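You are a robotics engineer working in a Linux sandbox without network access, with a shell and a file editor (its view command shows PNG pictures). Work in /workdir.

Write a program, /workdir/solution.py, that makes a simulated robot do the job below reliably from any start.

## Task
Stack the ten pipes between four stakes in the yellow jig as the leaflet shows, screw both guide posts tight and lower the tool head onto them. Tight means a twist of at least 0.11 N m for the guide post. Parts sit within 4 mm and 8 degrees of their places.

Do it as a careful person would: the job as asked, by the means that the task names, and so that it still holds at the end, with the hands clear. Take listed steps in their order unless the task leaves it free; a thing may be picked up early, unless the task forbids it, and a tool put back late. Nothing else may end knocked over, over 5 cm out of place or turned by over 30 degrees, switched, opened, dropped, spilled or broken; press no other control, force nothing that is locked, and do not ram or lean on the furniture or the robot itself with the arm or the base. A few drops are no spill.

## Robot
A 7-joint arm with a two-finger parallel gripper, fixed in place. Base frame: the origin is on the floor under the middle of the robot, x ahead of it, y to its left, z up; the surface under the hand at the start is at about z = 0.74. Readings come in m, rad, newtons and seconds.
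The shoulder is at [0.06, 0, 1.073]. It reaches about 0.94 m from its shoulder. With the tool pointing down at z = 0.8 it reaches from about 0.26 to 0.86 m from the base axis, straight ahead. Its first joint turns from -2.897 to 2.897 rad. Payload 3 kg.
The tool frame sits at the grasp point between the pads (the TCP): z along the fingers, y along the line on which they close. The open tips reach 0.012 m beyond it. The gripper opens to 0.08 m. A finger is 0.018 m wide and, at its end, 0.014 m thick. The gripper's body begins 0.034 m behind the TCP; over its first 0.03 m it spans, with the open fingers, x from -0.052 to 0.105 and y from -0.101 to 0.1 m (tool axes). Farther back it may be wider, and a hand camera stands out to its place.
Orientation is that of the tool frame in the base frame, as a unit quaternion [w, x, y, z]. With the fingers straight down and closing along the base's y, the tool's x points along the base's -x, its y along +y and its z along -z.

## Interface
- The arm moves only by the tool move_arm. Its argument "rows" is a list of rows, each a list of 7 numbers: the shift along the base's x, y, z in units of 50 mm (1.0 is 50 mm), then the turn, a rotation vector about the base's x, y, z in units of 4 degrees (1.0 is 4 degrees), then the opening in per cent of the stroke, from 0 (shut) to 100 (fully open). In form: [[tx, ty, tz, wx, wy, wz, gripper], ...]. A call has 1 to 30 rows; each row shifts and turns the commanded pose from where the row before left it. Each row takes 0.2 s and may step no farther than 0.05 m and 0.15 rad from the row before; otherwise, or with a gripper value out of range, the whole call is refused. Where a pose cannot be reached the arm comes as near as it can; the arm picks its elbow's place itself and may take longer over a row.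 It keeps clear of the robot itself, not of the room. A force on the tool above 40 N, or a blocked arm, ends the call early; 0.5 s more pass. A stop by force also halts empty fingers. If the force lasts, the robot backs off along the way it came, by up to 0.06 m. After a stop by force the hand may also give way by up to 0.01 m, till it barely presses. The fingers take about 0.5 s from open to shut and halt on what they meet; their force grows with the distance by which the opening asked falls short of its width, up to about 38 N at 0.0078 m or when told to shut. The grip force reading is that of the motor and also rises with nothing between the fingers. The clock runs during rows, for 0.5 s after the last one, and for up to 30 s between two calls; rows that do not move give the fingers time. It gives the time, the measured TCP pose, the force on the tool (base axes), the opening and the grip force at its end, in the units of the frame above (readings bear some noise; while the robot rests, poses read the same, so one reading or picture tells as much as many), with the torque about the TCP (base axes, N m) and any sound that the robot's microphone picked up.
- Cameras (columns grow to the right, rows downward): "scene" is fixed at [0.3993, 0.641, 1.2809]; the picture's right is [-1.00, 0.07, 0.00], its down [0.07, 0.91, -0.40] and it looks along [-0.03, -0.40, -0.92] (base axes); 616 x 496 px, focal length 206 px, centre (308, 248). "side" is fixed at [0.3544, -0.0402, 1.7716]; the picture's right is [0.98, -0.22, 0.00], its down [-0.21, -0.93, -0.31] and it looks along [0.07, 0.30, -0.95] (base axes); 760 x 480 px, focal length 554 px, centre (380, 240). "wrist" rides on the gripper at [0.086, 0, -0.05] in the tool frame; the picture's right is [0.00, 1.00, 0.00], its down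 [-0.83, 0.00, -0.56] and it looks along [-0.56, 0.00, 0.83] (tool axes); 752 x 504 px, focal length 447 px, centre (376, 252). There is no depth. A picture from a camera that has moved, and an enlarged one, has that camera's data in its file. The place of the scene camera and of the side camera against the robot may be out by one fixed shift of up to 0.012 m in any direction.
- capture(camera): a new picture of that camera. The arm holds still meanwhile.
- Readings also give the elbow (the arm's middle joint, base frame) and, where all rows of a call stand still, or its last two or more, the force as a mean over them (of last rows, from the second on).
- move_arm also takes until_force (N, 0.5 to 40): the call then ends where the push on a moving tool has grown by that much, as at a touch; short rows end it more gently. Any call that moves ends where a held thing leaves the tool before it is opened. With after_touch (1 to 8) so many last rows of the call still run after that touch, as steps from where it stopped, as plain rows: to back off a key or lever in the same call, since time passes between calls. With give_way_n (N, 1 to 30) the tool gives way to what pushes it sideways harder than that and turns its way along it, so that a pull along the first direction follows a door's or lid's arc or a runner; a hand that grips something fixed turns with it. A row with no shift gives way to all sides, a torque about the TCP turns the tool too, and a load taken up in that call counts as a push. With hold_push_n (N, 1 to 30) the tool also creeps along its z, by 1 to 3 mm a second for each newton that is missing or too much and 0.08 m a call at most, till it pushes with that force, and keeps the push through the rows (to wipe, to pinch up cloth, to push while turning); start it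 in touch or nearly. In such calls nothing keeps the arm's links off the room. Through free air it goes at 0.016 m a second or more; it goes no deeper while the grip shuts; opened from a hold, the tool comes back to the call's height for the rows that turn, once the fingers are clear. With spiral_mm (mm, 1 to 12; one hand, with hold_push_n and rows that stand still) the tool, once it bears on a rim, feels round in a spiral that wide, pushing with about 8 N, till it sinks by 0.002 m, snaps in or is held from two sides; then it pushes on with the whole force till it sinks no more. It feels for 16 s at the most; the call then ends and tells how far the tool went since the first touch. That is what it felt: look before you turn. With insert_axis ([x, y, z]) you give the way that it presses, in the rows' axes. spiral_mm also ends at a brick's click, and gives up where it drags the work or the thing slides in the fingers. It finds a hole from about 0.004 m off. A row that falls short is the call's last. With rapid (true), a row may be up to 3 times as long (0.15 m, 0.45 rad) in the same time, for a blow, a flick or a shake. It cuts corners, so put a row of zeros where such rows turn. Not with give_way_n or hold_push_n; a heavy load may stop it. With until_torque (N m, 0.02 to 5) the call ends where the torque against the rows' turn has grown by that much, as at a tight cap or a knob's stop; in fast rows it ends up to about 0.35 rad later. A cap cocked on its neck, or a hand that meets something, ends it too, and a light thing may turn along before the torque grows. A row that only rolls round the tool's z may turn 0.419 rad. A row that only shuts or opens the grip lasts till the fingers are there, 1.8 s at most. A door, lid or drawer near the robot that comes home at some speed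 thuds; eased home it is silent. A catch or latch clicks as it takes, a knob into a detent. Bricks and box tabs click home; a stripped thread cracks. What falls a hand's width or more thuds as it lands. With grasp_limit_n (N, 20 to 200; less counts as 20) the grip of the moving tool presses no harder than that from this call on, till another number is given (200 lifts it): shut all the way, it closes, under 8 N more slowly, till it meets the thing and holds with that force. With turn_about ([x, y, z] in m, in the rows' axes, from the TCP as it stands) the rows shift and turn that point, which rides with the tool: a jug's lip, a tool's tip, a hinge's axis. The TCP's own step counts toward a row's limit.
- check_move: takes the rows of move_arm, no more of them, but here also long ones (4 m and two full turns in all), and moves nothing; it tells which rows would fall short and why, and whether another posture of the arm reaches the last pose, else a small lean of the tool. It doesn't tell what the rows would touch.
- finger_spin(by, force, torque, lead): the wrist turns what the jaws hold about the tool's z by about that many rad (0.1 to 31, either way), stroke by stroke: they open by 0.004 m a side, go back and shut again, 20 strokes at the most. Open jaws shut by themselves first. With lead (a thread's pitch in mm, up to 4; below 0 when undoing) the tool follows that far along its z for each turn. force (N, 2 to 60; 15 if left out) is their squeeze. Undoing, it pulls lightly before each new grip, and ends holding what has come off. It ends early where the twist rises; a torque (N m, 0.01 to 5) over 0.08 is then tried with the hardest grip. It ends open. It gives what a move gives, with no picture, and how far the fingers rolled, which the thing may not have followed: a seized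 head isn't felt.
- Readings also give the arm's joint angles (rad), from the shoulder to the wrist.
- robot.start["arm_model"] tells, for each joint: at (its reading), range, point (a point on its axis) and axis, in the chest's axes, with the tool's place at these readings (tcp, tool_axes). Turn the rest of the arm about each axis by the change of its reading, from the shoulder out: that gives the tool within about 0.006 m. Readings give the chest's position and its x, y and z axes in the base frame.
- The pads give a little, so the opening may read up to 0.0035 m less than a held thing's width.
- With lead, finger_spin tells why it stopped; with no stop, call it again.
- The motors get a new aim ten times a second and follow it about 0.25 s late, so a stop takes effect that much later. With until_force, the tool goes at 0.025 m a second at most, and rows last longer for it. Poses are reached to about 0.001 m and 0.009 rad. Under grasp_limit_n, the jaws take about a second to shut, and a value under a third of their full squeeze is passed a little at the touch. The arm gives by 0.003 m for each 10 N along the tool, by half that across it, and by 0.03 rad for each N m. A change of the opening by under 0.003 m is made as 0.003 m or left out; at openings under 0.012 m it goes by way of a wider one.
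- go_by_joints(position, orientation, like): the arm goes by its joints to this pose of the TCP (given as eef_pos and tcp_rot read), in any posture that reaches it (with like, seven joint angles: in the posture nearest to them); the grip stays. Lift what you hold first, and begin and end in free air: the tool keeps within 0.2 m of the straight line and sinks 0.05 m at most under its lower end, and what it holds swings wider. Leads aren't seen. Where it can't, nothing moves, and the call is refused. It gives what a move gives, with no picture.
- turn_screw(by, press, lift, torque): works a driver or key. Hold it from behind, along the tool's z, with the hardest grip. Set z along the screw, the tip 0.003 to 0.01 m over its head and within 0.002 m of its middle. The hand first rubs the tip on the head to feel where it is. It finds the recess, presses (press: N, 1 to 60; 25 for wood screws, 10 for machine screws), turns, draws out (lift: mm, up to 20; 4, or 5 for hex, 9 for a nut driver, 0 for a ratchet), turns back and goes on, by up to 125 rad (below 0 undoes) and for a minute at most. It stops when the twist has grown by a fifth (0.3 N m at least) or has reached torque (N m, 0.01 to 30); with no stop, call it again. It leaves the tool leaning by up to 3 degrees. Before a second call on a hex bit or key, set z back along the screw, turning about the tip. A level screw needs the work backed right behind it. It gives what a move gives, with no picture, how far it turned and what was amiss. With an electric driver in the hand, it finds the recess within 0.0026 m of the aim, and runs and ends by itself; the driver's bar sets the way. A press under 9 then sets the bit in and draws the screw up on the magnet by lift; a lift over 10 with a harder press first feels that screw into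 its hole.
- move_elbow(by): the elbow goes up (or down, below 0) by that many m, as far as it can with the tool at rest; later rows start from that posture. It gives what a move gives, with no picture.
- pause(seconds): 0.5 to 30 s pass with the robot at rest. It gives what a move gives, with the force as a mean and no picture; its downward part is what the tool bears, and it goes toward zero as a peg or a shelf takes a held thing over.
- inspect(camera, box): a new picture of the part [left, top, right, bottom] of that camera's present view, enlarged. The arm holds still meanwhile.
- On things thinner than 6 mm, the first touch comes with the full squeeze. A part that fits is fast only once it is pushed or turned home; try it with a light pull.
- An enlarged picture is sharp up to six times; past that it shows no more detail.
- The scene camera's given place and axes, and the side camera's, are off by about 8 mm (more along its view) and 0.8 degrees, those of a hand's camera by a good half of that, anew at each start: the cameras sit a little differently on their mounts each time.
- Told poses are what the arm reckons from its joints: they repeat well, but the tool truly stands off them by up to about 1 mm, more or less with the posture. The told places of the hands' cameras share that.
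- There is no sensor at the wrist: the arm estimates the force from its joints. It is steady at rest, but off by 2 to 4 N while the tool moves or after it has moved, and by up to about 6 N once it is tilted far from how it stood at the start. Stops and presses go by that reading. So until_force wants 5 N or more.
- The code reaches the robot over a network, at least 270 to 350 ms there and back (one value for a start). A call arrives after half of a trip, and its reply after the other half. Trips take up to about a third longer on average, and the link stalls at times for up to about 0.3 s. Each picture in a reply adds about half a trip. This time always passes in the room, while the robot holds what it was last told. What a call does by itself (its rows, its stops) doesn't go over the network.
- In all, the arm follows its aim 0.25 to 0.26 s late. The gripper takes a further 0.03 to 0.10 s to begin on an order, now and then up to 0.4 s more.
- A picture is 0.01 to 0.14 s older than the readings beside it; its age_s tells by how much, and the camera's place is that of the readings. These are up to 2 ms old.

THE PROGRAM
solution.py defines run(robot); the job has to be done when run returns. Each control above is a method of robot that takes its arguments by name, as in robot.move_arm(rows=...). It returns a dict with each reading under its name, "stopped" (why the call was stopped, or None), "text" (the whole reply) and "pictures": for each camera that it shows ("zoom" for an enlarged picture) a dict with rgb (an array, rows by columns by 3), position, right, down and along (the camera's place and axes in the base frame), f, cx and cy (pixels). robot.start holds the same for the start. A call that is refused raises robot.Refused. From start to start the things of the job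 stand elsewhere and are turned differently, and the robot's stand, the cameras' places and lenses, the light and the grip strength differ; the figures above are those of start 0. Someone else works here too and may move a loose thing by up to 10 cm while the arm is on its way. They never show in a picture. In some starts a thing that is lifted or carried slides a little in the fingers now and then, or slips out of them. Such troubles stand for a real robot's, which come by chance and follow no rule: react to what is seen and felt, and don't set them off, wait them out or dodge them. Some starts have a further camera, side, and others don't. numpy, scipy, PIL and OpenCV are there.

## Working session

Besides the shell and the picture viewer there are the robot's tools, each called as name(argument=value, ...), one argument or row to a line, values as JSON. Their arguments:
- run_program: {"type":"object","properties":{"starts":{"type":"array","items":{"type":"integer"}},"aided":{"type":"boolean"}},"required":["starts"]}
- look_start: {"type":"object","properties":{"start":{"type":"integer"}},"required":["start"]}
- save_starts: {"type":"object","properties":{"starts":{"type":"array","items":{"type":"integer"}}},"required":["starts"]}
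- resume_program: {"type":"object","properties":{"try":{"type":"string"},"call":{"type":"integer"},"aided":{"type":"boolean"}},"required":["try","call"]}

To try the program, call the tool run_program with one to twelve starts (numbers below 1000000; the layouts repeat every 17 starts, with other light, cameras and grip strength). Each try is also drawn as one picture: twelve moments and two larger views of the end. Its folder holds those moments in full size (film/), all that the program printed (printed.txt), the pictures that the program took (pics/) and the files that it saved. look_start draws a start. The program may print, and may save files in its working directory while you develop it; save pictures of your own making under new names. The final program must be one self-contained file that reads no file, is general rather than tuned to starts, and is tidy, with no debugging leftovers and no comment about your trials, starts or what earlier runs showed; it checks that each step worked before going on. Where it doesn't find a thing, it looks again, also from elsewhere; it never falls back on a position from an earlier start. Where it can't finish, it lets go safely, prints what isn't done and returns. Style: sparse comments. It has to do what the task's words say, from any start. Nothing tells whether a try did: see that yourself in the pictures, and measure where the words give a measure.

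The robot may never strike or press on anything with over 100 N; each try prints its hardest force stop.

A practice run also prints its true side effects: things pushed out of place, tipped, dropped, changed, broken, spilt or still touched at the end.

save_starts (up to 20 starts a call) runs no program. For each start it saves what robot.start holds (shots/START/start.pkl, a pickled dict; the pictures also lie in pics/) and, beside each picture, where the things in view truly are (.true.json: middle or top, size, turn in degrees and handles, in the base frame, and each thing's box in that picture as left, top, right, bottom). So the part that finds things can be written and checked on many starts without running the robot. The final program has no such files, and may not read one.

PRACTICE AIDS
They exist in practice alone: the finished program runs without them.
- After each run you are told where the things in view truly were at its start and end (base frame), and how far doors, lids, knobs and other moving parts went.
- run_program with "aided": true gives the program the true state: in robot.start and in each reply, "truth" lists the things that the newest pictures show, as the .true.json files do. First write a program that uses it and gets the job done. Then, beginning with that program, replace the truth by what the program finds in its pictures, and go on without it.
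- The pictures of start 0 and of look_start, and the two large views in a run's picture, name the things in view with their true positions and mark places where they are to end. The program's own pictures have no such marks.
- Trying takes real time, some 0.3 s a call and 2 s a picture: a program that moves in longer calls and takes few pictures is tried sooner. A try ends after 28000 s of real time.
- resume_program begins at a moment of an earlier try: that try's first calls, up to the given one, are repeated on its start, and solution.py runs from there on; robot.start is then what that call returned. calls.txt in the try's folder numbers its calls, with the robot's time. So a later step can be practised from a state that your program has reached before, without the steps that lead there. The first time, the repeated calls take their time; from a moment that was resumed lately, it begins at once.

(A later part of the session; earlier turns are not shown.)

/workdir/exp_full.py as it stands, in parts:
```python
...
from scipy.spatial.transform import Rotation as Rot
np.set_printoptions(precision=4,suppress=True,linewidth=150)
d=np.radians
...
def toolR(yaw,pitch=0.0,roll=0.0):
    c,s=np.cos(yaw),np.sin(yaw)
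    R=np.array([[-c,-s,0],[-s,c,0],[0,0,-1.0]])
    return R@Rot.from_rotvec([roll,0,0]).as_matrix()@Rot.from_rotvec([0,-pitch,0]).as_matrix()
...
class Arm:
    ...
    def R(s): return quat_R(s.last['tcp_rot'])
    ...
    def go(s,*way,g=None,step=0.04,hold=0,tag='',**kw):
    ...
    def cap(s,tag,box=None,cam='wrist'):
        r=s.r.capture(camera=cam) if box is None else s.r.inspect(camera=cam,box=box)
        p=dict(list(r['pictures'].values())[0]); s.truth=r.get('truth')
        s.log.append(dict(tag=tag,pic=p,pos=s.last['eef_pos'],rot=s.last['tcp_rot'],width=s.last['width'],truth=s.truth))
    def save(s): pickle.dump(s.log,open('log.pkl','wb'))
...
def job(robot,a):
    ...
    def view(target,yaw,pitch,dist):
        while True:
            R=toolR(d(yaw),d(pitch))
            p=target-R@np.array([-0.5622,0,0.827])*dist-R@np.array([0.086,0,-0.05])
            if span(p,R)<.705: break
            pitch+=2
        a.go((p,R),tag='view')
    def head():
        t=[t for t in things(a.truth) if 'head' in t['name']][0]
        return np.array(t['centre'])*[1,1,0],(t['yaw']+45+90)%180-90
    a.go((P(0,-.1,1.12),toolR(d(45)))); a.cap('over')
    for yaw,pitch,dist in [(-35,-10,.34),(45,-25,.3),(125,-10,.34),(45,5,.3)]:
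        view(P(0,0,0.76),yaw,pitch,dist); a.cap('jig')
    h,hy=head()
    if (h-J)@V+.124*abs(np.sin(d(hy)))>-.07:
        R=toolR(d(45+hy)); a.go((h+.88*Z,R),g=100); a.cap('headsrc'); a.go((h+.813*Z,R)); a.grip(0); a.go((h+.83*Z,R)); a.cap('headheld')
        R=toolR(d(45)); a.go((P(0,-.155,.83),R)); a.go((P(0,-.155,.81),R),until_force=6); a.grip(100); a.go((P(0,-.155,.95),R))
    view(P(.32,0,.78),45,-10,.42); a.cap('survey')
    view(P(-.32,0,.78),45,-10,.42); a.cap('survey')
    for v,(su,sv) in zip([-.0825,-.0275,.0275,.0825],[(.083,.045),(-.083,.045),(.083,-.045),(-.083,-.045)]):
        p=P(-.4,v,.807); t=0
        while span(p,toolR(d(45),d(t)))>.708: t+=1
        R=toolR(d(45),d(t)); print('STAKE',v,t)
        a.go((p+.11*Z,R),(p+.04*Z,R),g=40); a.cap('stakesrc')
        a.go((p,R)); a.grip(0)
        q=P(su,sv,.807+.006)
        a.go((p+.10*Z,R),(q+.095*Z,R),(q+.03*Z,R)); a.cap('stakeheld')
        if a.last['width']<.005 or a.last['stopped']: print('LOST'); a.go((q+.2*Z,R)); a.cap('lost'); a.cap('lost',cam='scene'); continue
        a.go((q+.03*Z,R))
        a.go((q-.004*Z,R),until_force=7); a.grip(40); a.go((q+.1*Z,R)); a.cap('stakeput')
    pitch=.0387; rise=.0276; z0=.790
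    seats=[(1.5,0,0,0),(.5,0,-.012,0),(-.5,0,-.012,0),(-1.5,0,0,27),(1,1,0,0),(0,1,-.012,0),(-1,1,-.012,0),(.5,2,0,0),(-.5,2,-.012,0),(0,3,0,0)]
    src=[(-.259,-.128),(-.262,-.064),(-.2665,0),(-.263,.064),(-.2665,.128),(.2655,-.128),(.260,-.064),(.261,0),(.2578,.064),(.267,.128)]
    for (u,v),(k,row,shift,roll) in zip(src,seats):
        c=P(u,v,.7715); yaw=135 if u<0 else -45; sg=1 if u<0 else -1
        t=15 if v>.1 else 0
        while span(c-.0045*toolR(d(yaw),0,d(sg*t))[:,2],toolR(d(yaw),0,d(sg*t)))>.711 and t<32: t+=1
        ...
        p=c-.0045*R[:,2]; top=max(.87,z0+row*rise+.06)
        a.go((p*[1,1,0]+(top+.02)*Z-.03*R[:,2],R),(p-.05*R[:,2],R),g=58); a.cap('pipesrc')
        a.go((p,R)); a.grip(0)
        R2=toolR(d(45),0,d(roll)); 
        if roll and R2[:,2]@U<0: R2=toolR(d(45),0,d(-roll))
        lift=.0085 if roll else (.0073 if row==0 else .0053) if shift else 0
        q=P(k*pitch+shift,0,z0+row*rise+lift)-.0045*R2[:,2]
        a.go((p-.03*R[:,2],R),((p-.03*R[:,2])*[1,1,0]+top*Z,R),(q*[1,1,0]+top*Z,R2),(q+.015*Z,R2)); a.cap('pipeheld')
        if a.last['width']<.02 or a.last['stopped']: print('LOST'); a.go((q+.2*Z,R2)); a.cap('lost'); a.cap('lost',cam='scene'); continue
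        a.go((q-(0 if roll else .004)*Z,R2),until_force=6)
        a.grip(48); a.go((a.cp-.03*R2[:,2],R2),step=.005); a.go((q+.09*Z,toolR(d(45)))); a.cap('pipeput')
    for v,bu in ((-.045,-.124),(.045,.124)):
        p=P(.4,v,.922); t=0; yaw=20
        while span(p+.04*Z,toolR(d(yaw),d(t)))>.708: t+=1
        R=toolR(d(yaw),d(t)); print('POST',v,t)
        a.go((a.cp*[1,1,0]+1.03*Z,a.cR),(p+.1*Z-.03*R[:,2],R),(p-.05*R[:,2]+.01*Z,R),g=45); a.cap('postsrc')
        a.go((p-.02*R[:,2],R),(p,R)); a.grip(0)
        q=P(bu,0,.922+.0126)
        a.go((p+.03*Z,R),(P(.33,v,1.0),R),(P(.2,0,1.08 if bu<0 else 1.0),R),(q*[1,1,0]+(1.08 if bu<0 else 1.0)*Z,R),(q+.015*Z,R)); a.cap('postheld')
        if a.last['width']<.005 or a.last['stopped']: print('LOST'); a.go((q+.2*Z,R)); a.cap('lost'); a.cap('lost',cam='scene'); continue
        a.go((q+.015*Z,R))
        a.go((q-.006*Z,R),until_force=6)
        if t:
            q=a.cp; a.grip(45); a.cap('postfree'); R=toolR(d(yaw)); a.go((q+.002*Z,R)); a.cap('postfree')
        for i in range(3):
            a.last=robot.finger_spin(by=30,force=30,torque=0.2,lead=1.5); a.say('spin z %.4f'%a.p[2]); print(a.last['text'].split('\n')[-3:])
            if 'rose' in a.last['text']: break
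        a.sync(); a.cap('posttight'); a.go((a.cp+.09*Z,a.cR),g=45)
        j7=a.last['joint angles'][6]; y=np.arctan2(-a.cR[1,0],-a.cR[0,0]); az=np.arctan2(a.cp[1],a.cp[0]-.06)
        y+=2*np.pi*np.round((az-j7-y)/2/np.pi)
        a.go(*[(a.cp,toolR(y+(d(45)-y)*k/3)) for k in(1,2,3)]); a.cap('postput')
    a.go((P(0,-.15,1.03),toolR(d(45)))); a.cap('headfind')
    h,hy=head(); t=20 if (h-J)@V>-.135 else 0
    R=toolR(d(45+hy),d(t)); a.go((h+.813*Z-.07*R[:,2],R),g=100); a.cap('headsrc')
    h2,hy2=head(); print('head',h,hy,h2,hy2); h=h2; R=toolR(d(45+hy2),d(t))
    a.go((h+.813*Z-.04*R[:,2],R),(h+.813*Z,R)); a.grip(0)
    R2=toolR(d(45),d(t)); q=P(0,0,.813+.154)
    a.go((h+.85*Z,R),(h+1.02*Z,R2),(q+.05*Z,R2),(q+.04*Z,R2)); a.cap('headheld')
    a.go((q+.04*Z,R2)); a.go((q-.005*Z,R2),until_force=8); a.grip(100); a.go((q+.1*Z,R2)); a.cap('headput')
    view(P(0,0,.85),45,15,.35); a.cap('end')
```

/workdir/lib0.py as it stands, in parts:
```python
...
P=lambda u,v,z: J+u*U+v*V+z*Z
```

View /workdir/v/a.png

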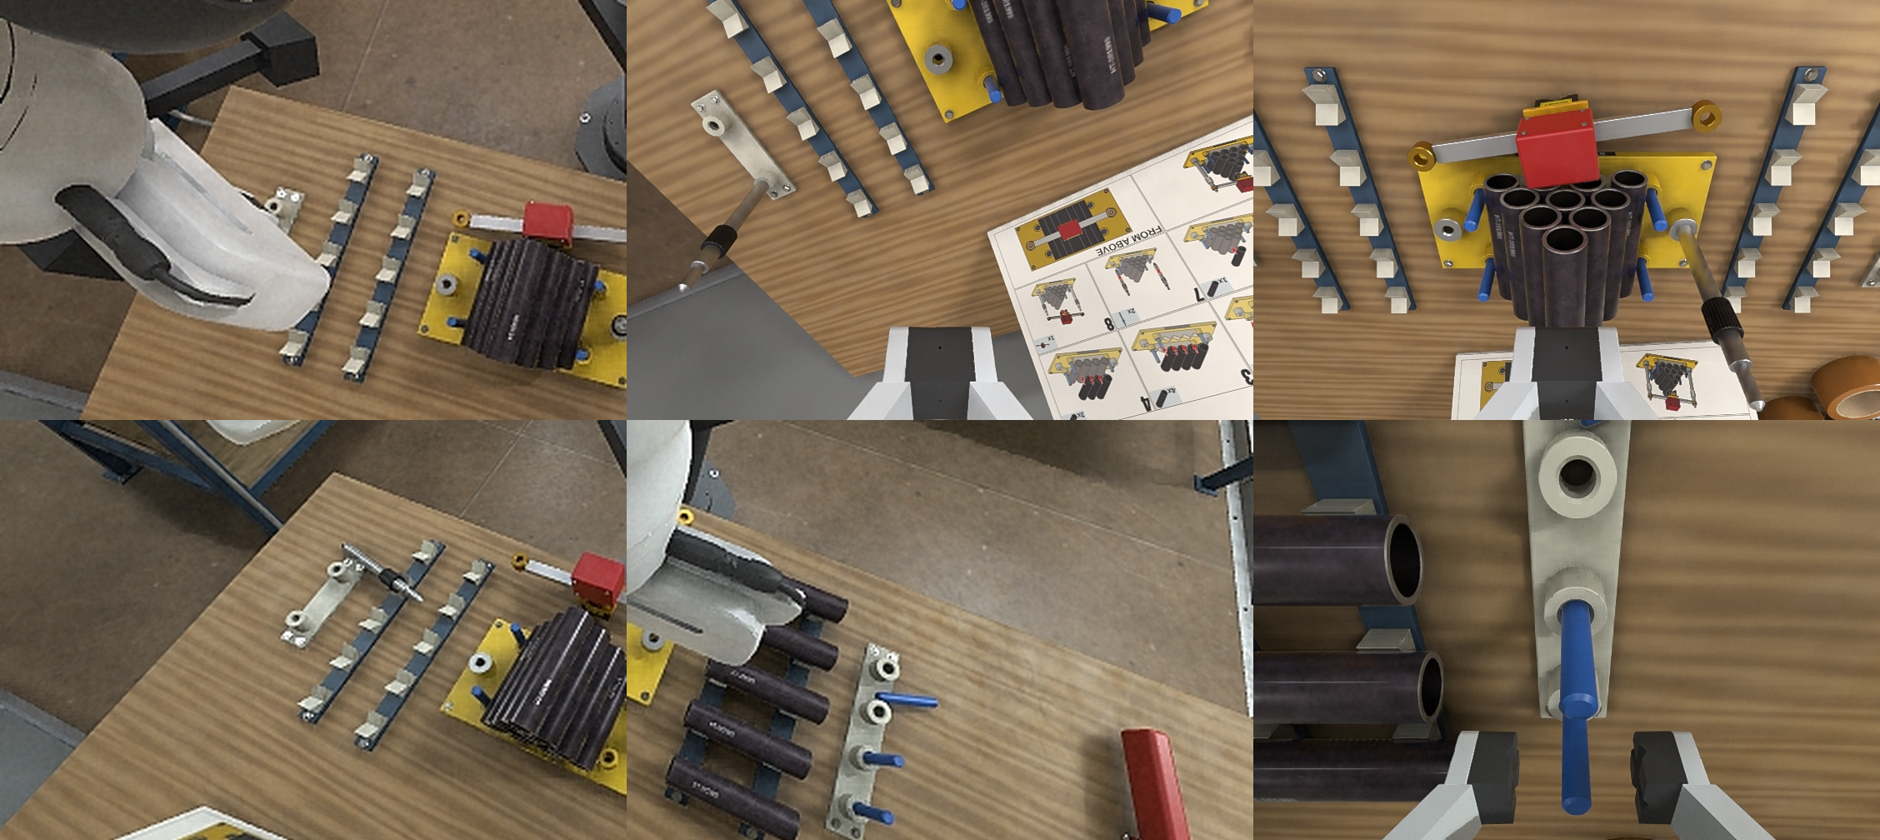

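```bash
cd /workdir && grep -n "def things" -A8 exp_full.py; python3 - <<'E'
import pickle,numpy as np,glob
from scipy.spatial.transform import Rotation as Rot
np.set_printoptions(precision=1,suppress=True,linewidth=170)
def things(t):
    if isinstance(t,dict):
        for k in ('things','objects'):
            if k in t: return t[k]
    return t
L=pickle.load(open('runs/007_start101/log.pkl','rb'))
print(str(L[8]['truth'])[:1500])
for d in sorted(glob.glob('runs/007*')):
    L=pickle.load(open(d+'/log.pkl','rb')); print(d)
    hs=[]
    for i,l in enumerate(L):
        T=things(l['truth'])
        q=l['rot'];R=Rot.from_quat([q[1],q[2],q[3],q[0]]).as_matrix();p=np.array(l['pos'])
        if l['tag'].endswith('held'):
            key={'stake':'stake','pipe':'pipe','post':'post','head':'head'}[l['tag'][:-4]]
            c=[np.array(t['centre']) for t in T if key in t['name']]
            if not c: continue
            c=min(c,key=lambda c:np.linalg.norm(c-p))
            print('  ',l['tag'][:2],(R.T@(c-p)*1000),end='')
        for t in T:
            if 'head' in t['name'] and l['tag'] not in('headheld','headput','end'):
                k=(tuple(np.round(t['centre'],3)),round(t['yaw']))
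                if not hs or hs[-1][1]!=k: hs.append((i,k))
    print(); print('   head',[(i,[float(x) for x in k[0]],k[1]) for i,k in hs])
E
```

```text
47:def things(t): return t['things'] if isinstance(t,dict) else t
48-def run(robot):
49-    a=Arm(robot)
50-    try: job(robot,a)
51-    finally: a.save()
52-def job(robot,a):
53-    T=things(a.truth)
54-    J=np.array([t for t in T if t['name']=='guide post'][0]['centre'])-.4*U+.045*V; J[2]=0
55-    P=lambda u,v,z: J+u*U+v*V+z*Z
[{'name': 'short pipe', 'centre': [0.204, 0.485, 0.771], 'size': [0.034, 0.14, 0.034], 'yaw': 45.0, 'tilt': 0, 'foot_top_z': [0.755, 0.788]}, {'name': 'short pipe', 'centre': [0.574, 0.114, 0.771], 'size': [0.034, 0.14, 0.034], 'yaw': 45.0, 'tilt': 0, 'foot_top_z': [0.755, 0.788]}, {'name': 'short pipe', 'centre': [0.247, 0.532, 0.771], 'size': [0.034, 0.14, 0.034], 'yaw': 45.0, 'tilt': 0, 'foot_top_z': [0.755, 0.788]}, {'name': 'short pipe', 'centre': [0.616, 0.163, 0.771], 'size': [0.034, 0.14, 0.034], 'yaw': 45.0, 'tilt': 0, 'foot_top_z': [0.755, 0.788]}, {'name': 'short pipe', 'centre': [0.289, 0.581, 0.771], 'size': [0.034, 0.14, 0.034], 'yaw': 45.0, 'tilt': 0, 'foot_top_z': [0.755, 0.788]}, {'name': 'short pipe', 'centre': [0.662, 0.208, 0.771], 'size': [0.034, 0.14, 0.034], 'yaw': 45.0, 'tilt': 0, 'foot_top_z': [0.755, 0.788]}, {'name': 'short pipe', 'centre': [0.337, 0.624, 0.771], 'size': [0.034, 0.14, 0.034], 'yaw': 45.0, 'tilt': 0, 'foot_top_z': [0.755, 0.788]}, {'name': 'short pipe', 'centre': [0.705, 0.255, 0.771], 'size': [0.034, 0.14, 0.034], 'yaw': 45.0, 'tilt': 0, 'foot_top_z': [0.755, 0.788]}, {'name': 'short pipe', 'centre': [0.379, 0.671, 0.771], 'size': [0.034, 0.14, 0.034], 'yaw': 45.0, 'tilt': 0, 'foot_top_z': [0.755, 0.788]}, {'name': 'short pipe', 'centre': [0.757, 0.294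, 0.771], 'size': [0.034, 0.14, 0.034], 'yaw': 45.0, 'tilt': 0, 'foot_top_z': [0.755, 0.788]}, {'name': 'blue stake', 'centre': [0.569, 0.367, 0.819], 'size': [0.012, 0.012, 0.075], 'y
runs/007_start101
   st [-1.4  0.2 23.7]   st [ 0.4  0.7 23. ]   st [ 0.9  0.6 23.6]   st [-0.3  0.4 23.4]   pi [0.7 0.6 4.9]   pi [ 0. -0.  5.]   pi [-0.3  0.3  3.9]   pi [2.5 0.1 3.7]   pi [0.8 0.3 4. ]   pi [-1.5 -0.1  4.4]   pi [-0.1 -0.7  5.1]   pi [ 0.1 -0.1  4.7]   pi [-1.   0.4  4.1]   pi [-0.6  0.4  5.1]   po [ 0.4  0.1 69.1]   po [237.  400.1 130.6]   he [10.1  0.2 27.9]
   head [(0, [0.404, 0.312, 0.783], 144)]
runs/007_start103
   st [ 0.   0.6 23.6]   st [ 0.3  0.4 24.3]   st [-0.2  0.3 24. ]   st [ 0.7  1.  23.7]   pi [2.  0.2 4.4]   pi [2.  0.2 6.2]   pi [1.  0.9 3.5]   pi [1.6 0.2 4.4]   pi [1.1 0.7 4.7]   pi [-0.5 -0.1  3.9]   pi [-0.4 -0.1  4.7]   pi [ 0.1 -0.1  4. ]   pi [-1.   0.   4.7]   pi [-0.6  0.1  4.7]   po [-0.7  0.5 69. ]   po [114.4 224.8  74.3]   he [-0.8 -0.2 29.8]
   head [(0, [0.455, 0.294, 0.783], -49)]
runs/007_start104
   st [-0.   1.2 23.4]   st [ 0.8  0.5 23.9]   st [ 0.3  0.4 22.9]   st [-0.  -0.2 23.1]   pi [-0.1  0.3  5. ]   pi [ 0.1 -0.2  4.8]   pi [-0.5  0.5  4.4]   pi [ 0.6 -0.   4.7]   pi [ 0.3 -0.   3.8]   pi [-0.3 -0.7  5.1]   pi [ 0.5 -0.1  4.9]   pi [1.1 0.1 4.6]   pi [0.5 0.2 4.2]   pi [ 0.7 -0.   4.6]   po [ 0.3 -0.4 69.6]   po [104.6 224.9  87. ]   he [-0.1  0.6 29.6]
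   head [(0, [0.276, 0.296, 0.783], -50)]
runs/007_start107
   st [-0.2  0.4 22.9]   st [ 0.2  0.5 23.9]   st [ 0.3  0.3 23.5]   st [ 1.5  0.5 23.5]   pi [1.  0.8 5. ]   pi [0.9 0.3 4.4]   pi [0.3 0.8 5.2]   pi [0.9 1.6 4.7]   pi [ 0.4 -0.5  4.8]   pi [0.5 0.3 4.9]   pi [0.6 0.4 3.8]   pi [-0.3 -0.2  4.3]   pi [0.5 0.1 5.7]   pi [-0.1 -0.1  4.8]   po [ 0.2 -0.3 67.1]   po [104.1 224.1  88.4]   he [ 0.8 -0.3 29.7]
   head [(0, [0.412, 0.288, 0.783], -23)]
runs/007_start108
   st [-1.6  0.1 23.4]   st [-0. -0. 24.]   st [-0.2  0.3 24.1]   st [-0.   0.1 23.5]   pi [1.2 0.4 5. ]   pi [1.1 0.3 6. ]   pi [0.2 0.2 4.6]   pi [ 2.1 -0.2  5.5]   pi [0.1 0.2 5.3]   pi [ 0.4 -0.2  4.8]   pi [-0.3 -0.7  4.4]   pi [0.4 0.  5.3]   pi [-0.2 -0.2  4.7]   pi [-0.2 -0.1  5.3]   po [-0.3 -0.3 68.9]   po [104.4 224.6  87.3]   he [ 9.  -0.2 28.9]
   head [(0, [0.395, 0.3, 0.783], -48)]
runs/007_start112
   st [ 0.7 -0.2 22.6]   st [-50.3  22.3 124.3]   st [ 1.2  0.  22.3]   st [ 3.5  0.  22.6]   pi [-1.6  0.4  4.8]   pi [-1.5 -0.1  4.3]   pi [-0.7 -0.1  3.3]   pi [-1.5 -0.4  4.7]   pi [-1.3 -0.2  5.1]   pi [ 2.  -0.6  4.5]   pi [ 1.2 -0.1  5.1]   pi [ 2.3 -1.1  5. ]   pi [ 1.5 -1.2  4.6]   pi [ 2.6 -0.7  4.7]   po [-0.2  0.3 68.3]   po [229.5 390.1 138.4]   he [-0.   0.4 29.7]
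   head [(0, [0.31, 0.332, 0.783], -43)]
runs/007_start113
   st [-1.3 -0.7 23.5]   st [ 0.   0.  23.8]   st [ 0.5 -0.5 23.9]   st [ 4.4 -0.9 24. ]   pi [ 0.6 -0.   4.6]   pi [-0.2  0.5  5.1]   pi [ 0.3 -0.1  5.1]   pi [ 0.9 -0.8  4.2]   pi [ 1.4 -0.7  4.5]   pi [0.8 0.1 4.6]   pi [ 0.4 -1.2  5.5]   pi [ 1.3 -0.2  4.7]   pi [ 0.2 -0.5  4.9]   pi [ 0.6 -0.1  7. ]   po [-1.3 -0.3 69.3]   po [103.6 225.2  87.9]   he [ 0.7 -0.  30. ]
   head [(0, [0.381, 0.361, 0.783], -44)]
runs/007_start117
   st [-1.2 -0.3 22.7]   st [ 0.2 -0.  24.9]   st [-0.4 -0.3 23.8]   st [ 0.1  0.5 23.4]   pi [-0.3 -0.8  4.5]   pi [1.1 0.1 5.7]   pi [0.6 0.6 4.5]   pi [-0.1 -0.1  5.3]   pi [1.  0.6 7.3]   pi [0.9 0.4 5.2]   pi [ 0.1 -0.5  4.8]   pi [-0.2 -0.1  4.3]   pi [ 0.4 -0.1  4.6]   pi [ 0.1 -0.   5.3]   po [ 0.8 -0.3 68.8]   po [103.8 223.9  88.6]   he [-0.7 -0.4 29.1]
   head [(0, [0.354, 0.284, 0.783], -48)]
```

```bash
cd /workdir && python3 - <<'E'
import pickle,glob,numpy as np,cv2
ims=[]
for d in sorted(glob.glob('runs/007*')):
    L=pickle.load(open(d+'/log.pkl','rb'))
    r=[l for l in L if l['tag']=='survey']
    print(d,r[0]['pic']['f'],r[0]['pic']['rgb'].shape, r[0]['pic'].keys())
    ims+= [cv2.resize(l['pic']['rgb'],None,fx=.62,fy=.62,interpolation=cv2.INTER_AREA) for l in r]
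S=np.vstack([np.hstack(ims[i:i+4]) for i in range(0,16,4)])
cv2.imwrite('v/a.png',S[...,::-1])
E
```

```text
runs/007_start101 447.1 (504, 752, 3) dict_keys(['position', 'right', 'down', 'along', 'f', 'cx', 'cy', 'age_s', 'rgb'])
runs/007_start103 447.1 (504, 752, 3) dict_keys(['position', 'right', 'down', 'along', 'f', 'cx', 'cy', 'age_s', 'rgb'])
runs/007_start104 447.1 (504, 752, 3) dict_keys(['position', 'right', 'down', 'along', 'f', 'cx', 'cy', 'age_s', 'rgb'])
runs/007_start107 447.1 (504, 752, 3) dict_keys(['position', 'right', 'down', 'along', 'f', 'cx', 'cy', 'age_s', 'rgb'])
runs/007_start108 447.1 (504, 752, 3) dict_keys(['position', 'right', 'down', 'along', 'f', 'cx', 'cy', 'age_s', 'rgb'])
runs/007_start112 447.1 (504, 752, 3) dict_keys(['position', 'right', 'down', 'along', 'f', 'cx', 'cy', 'age_s', 'rgb'])
runs/007_start113 447.1 (504, 752, 3) dict_keys(['position', 'right', 'down', 'along', 'f', 'cx', 'cy', 'age_s', 'rgb'])
runs/007_start117 447.1 (504, 752, 3) dict_keys(['position', 'right', 'down', 'along', 'f', 'cx', 'cy', 'age_s', 'rgb'])
```

View /workdir/v/a.png

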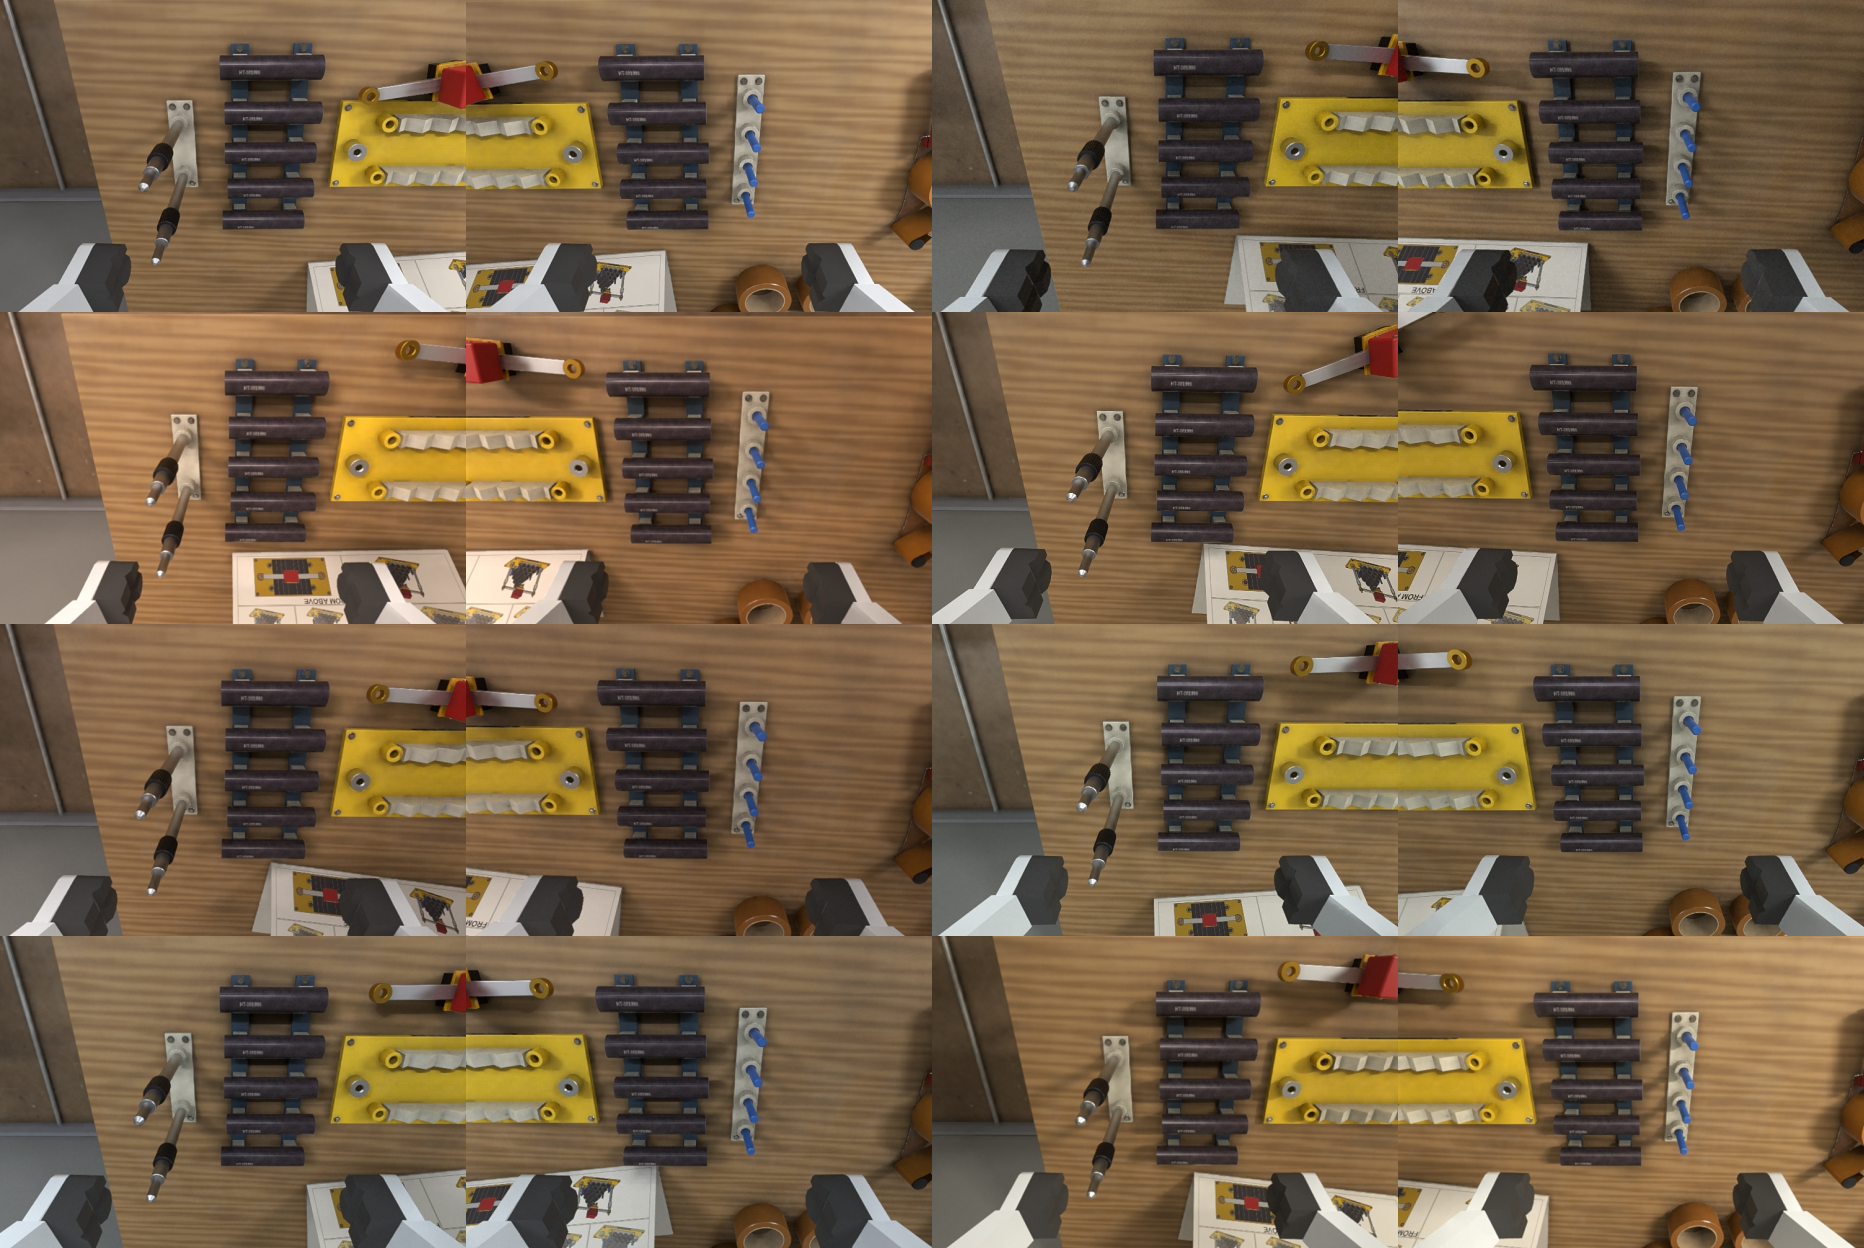

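```bash
cd /workdir && python3 - <<'E'
s=open('exp_full.py').read()
s=s.replace("np.set_printoptions(precision=4","""import builtins
LOG=[]
def print(*a): LOG.append(' '.join(map(str,a)))
np.set_printoptions(precision=4""",1)
s=s.replace("    finally: a.save()","""    finally:
        a.save(); open('log.txt','w').write('\\n'.join(LOG)); builtins.print([l[:40] for l in LOG if 'LOST' in l or 'MOVED' in l])""")
s=s.replace("""    view(P(.32,0,.78),45,-10,.42); a.cap('survey')
    view(P(-.32,0,.78),45,-10,.42); a.cap('survey')
""","""    def around(c,tag,dist=.40):
        a.go((a.cp*[1,1,0]+1.12*Z,a.cR))
        for yaw in ((-30,45,120) if (c-J)@U>0 else (120,45,-20)):
            view(c,yaw,-10,dist); a.cap(tag)
        a.cap(tag+'scene',cam='scene')
        a.go((a.cp*[1,1,0]+1.12*Z,toolR(d(45))))
    around(P(.33,0,.78),'survey',.46); around(P(-.33,0,.78),'survey')
""")
s=s.replace("print('LOST'); a.go((q+.2*Z,R)); a.cap('lost'); a.cap('lost',cam='scene'); continue\n        a.go((q+.03*Z,R))","print('LOST stake',a.p); around(p*[1,1,0]+.76*Z,'lost',.32); continue\n        a.go((q+.03*Z,R))")
s=s.replace("print('LOST'); a.go((q+.2*Z,R2)); a.cap('lost'); a.cap('lost',cam='scene'); continue","print('LOST pipe',a.p); around(a.p*[1,1,0]+.76*Z,'lost',.36); continue")
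s=s.replace("print('LOST'); a.go((q+.2*Z,R)); a.cap('lost'); a.cap('lost',cam='scene'); continue","print('LOST post',a.p); around(p*[1,1,0]+.76*Z,'lost',.46); continue")
s=s.replace("a.go((p+.03*Z,R),(P(.33,v,1.0),R)","a.go((p+.02*Z,R),(p+.04*Z,R),(P(.36,v,1.0),R)")
s=s.replace("torque=0.2","torque=0.14")
s=s.replace("""(q+.04*Z,R2)); a.cap('headheld')
""","""(q+.04*Z,R2)); a.cap('headheld')
    if a.last['width']<.02 or a.last['stopped']: print('LOST head',a.p); around(a.p*[1,1,0]+.76*Z,'lost',.46); return
""")
s=s.replace("h2,hy2=head(); print('head',h,hy,h2,hy2);","h2,hy2=head(); print('MOVED' if np.linalg.norm(h-h2)>.003 else '',h,hy,h2,hy2);")
open('exp2.py','w').write(s)
E
grep -c LOST exp2.py; cp exp2.py solution.py; python3 -c "import ast;ast.parse(open('/workdir/solution.py').read())"
```

```text
5
```

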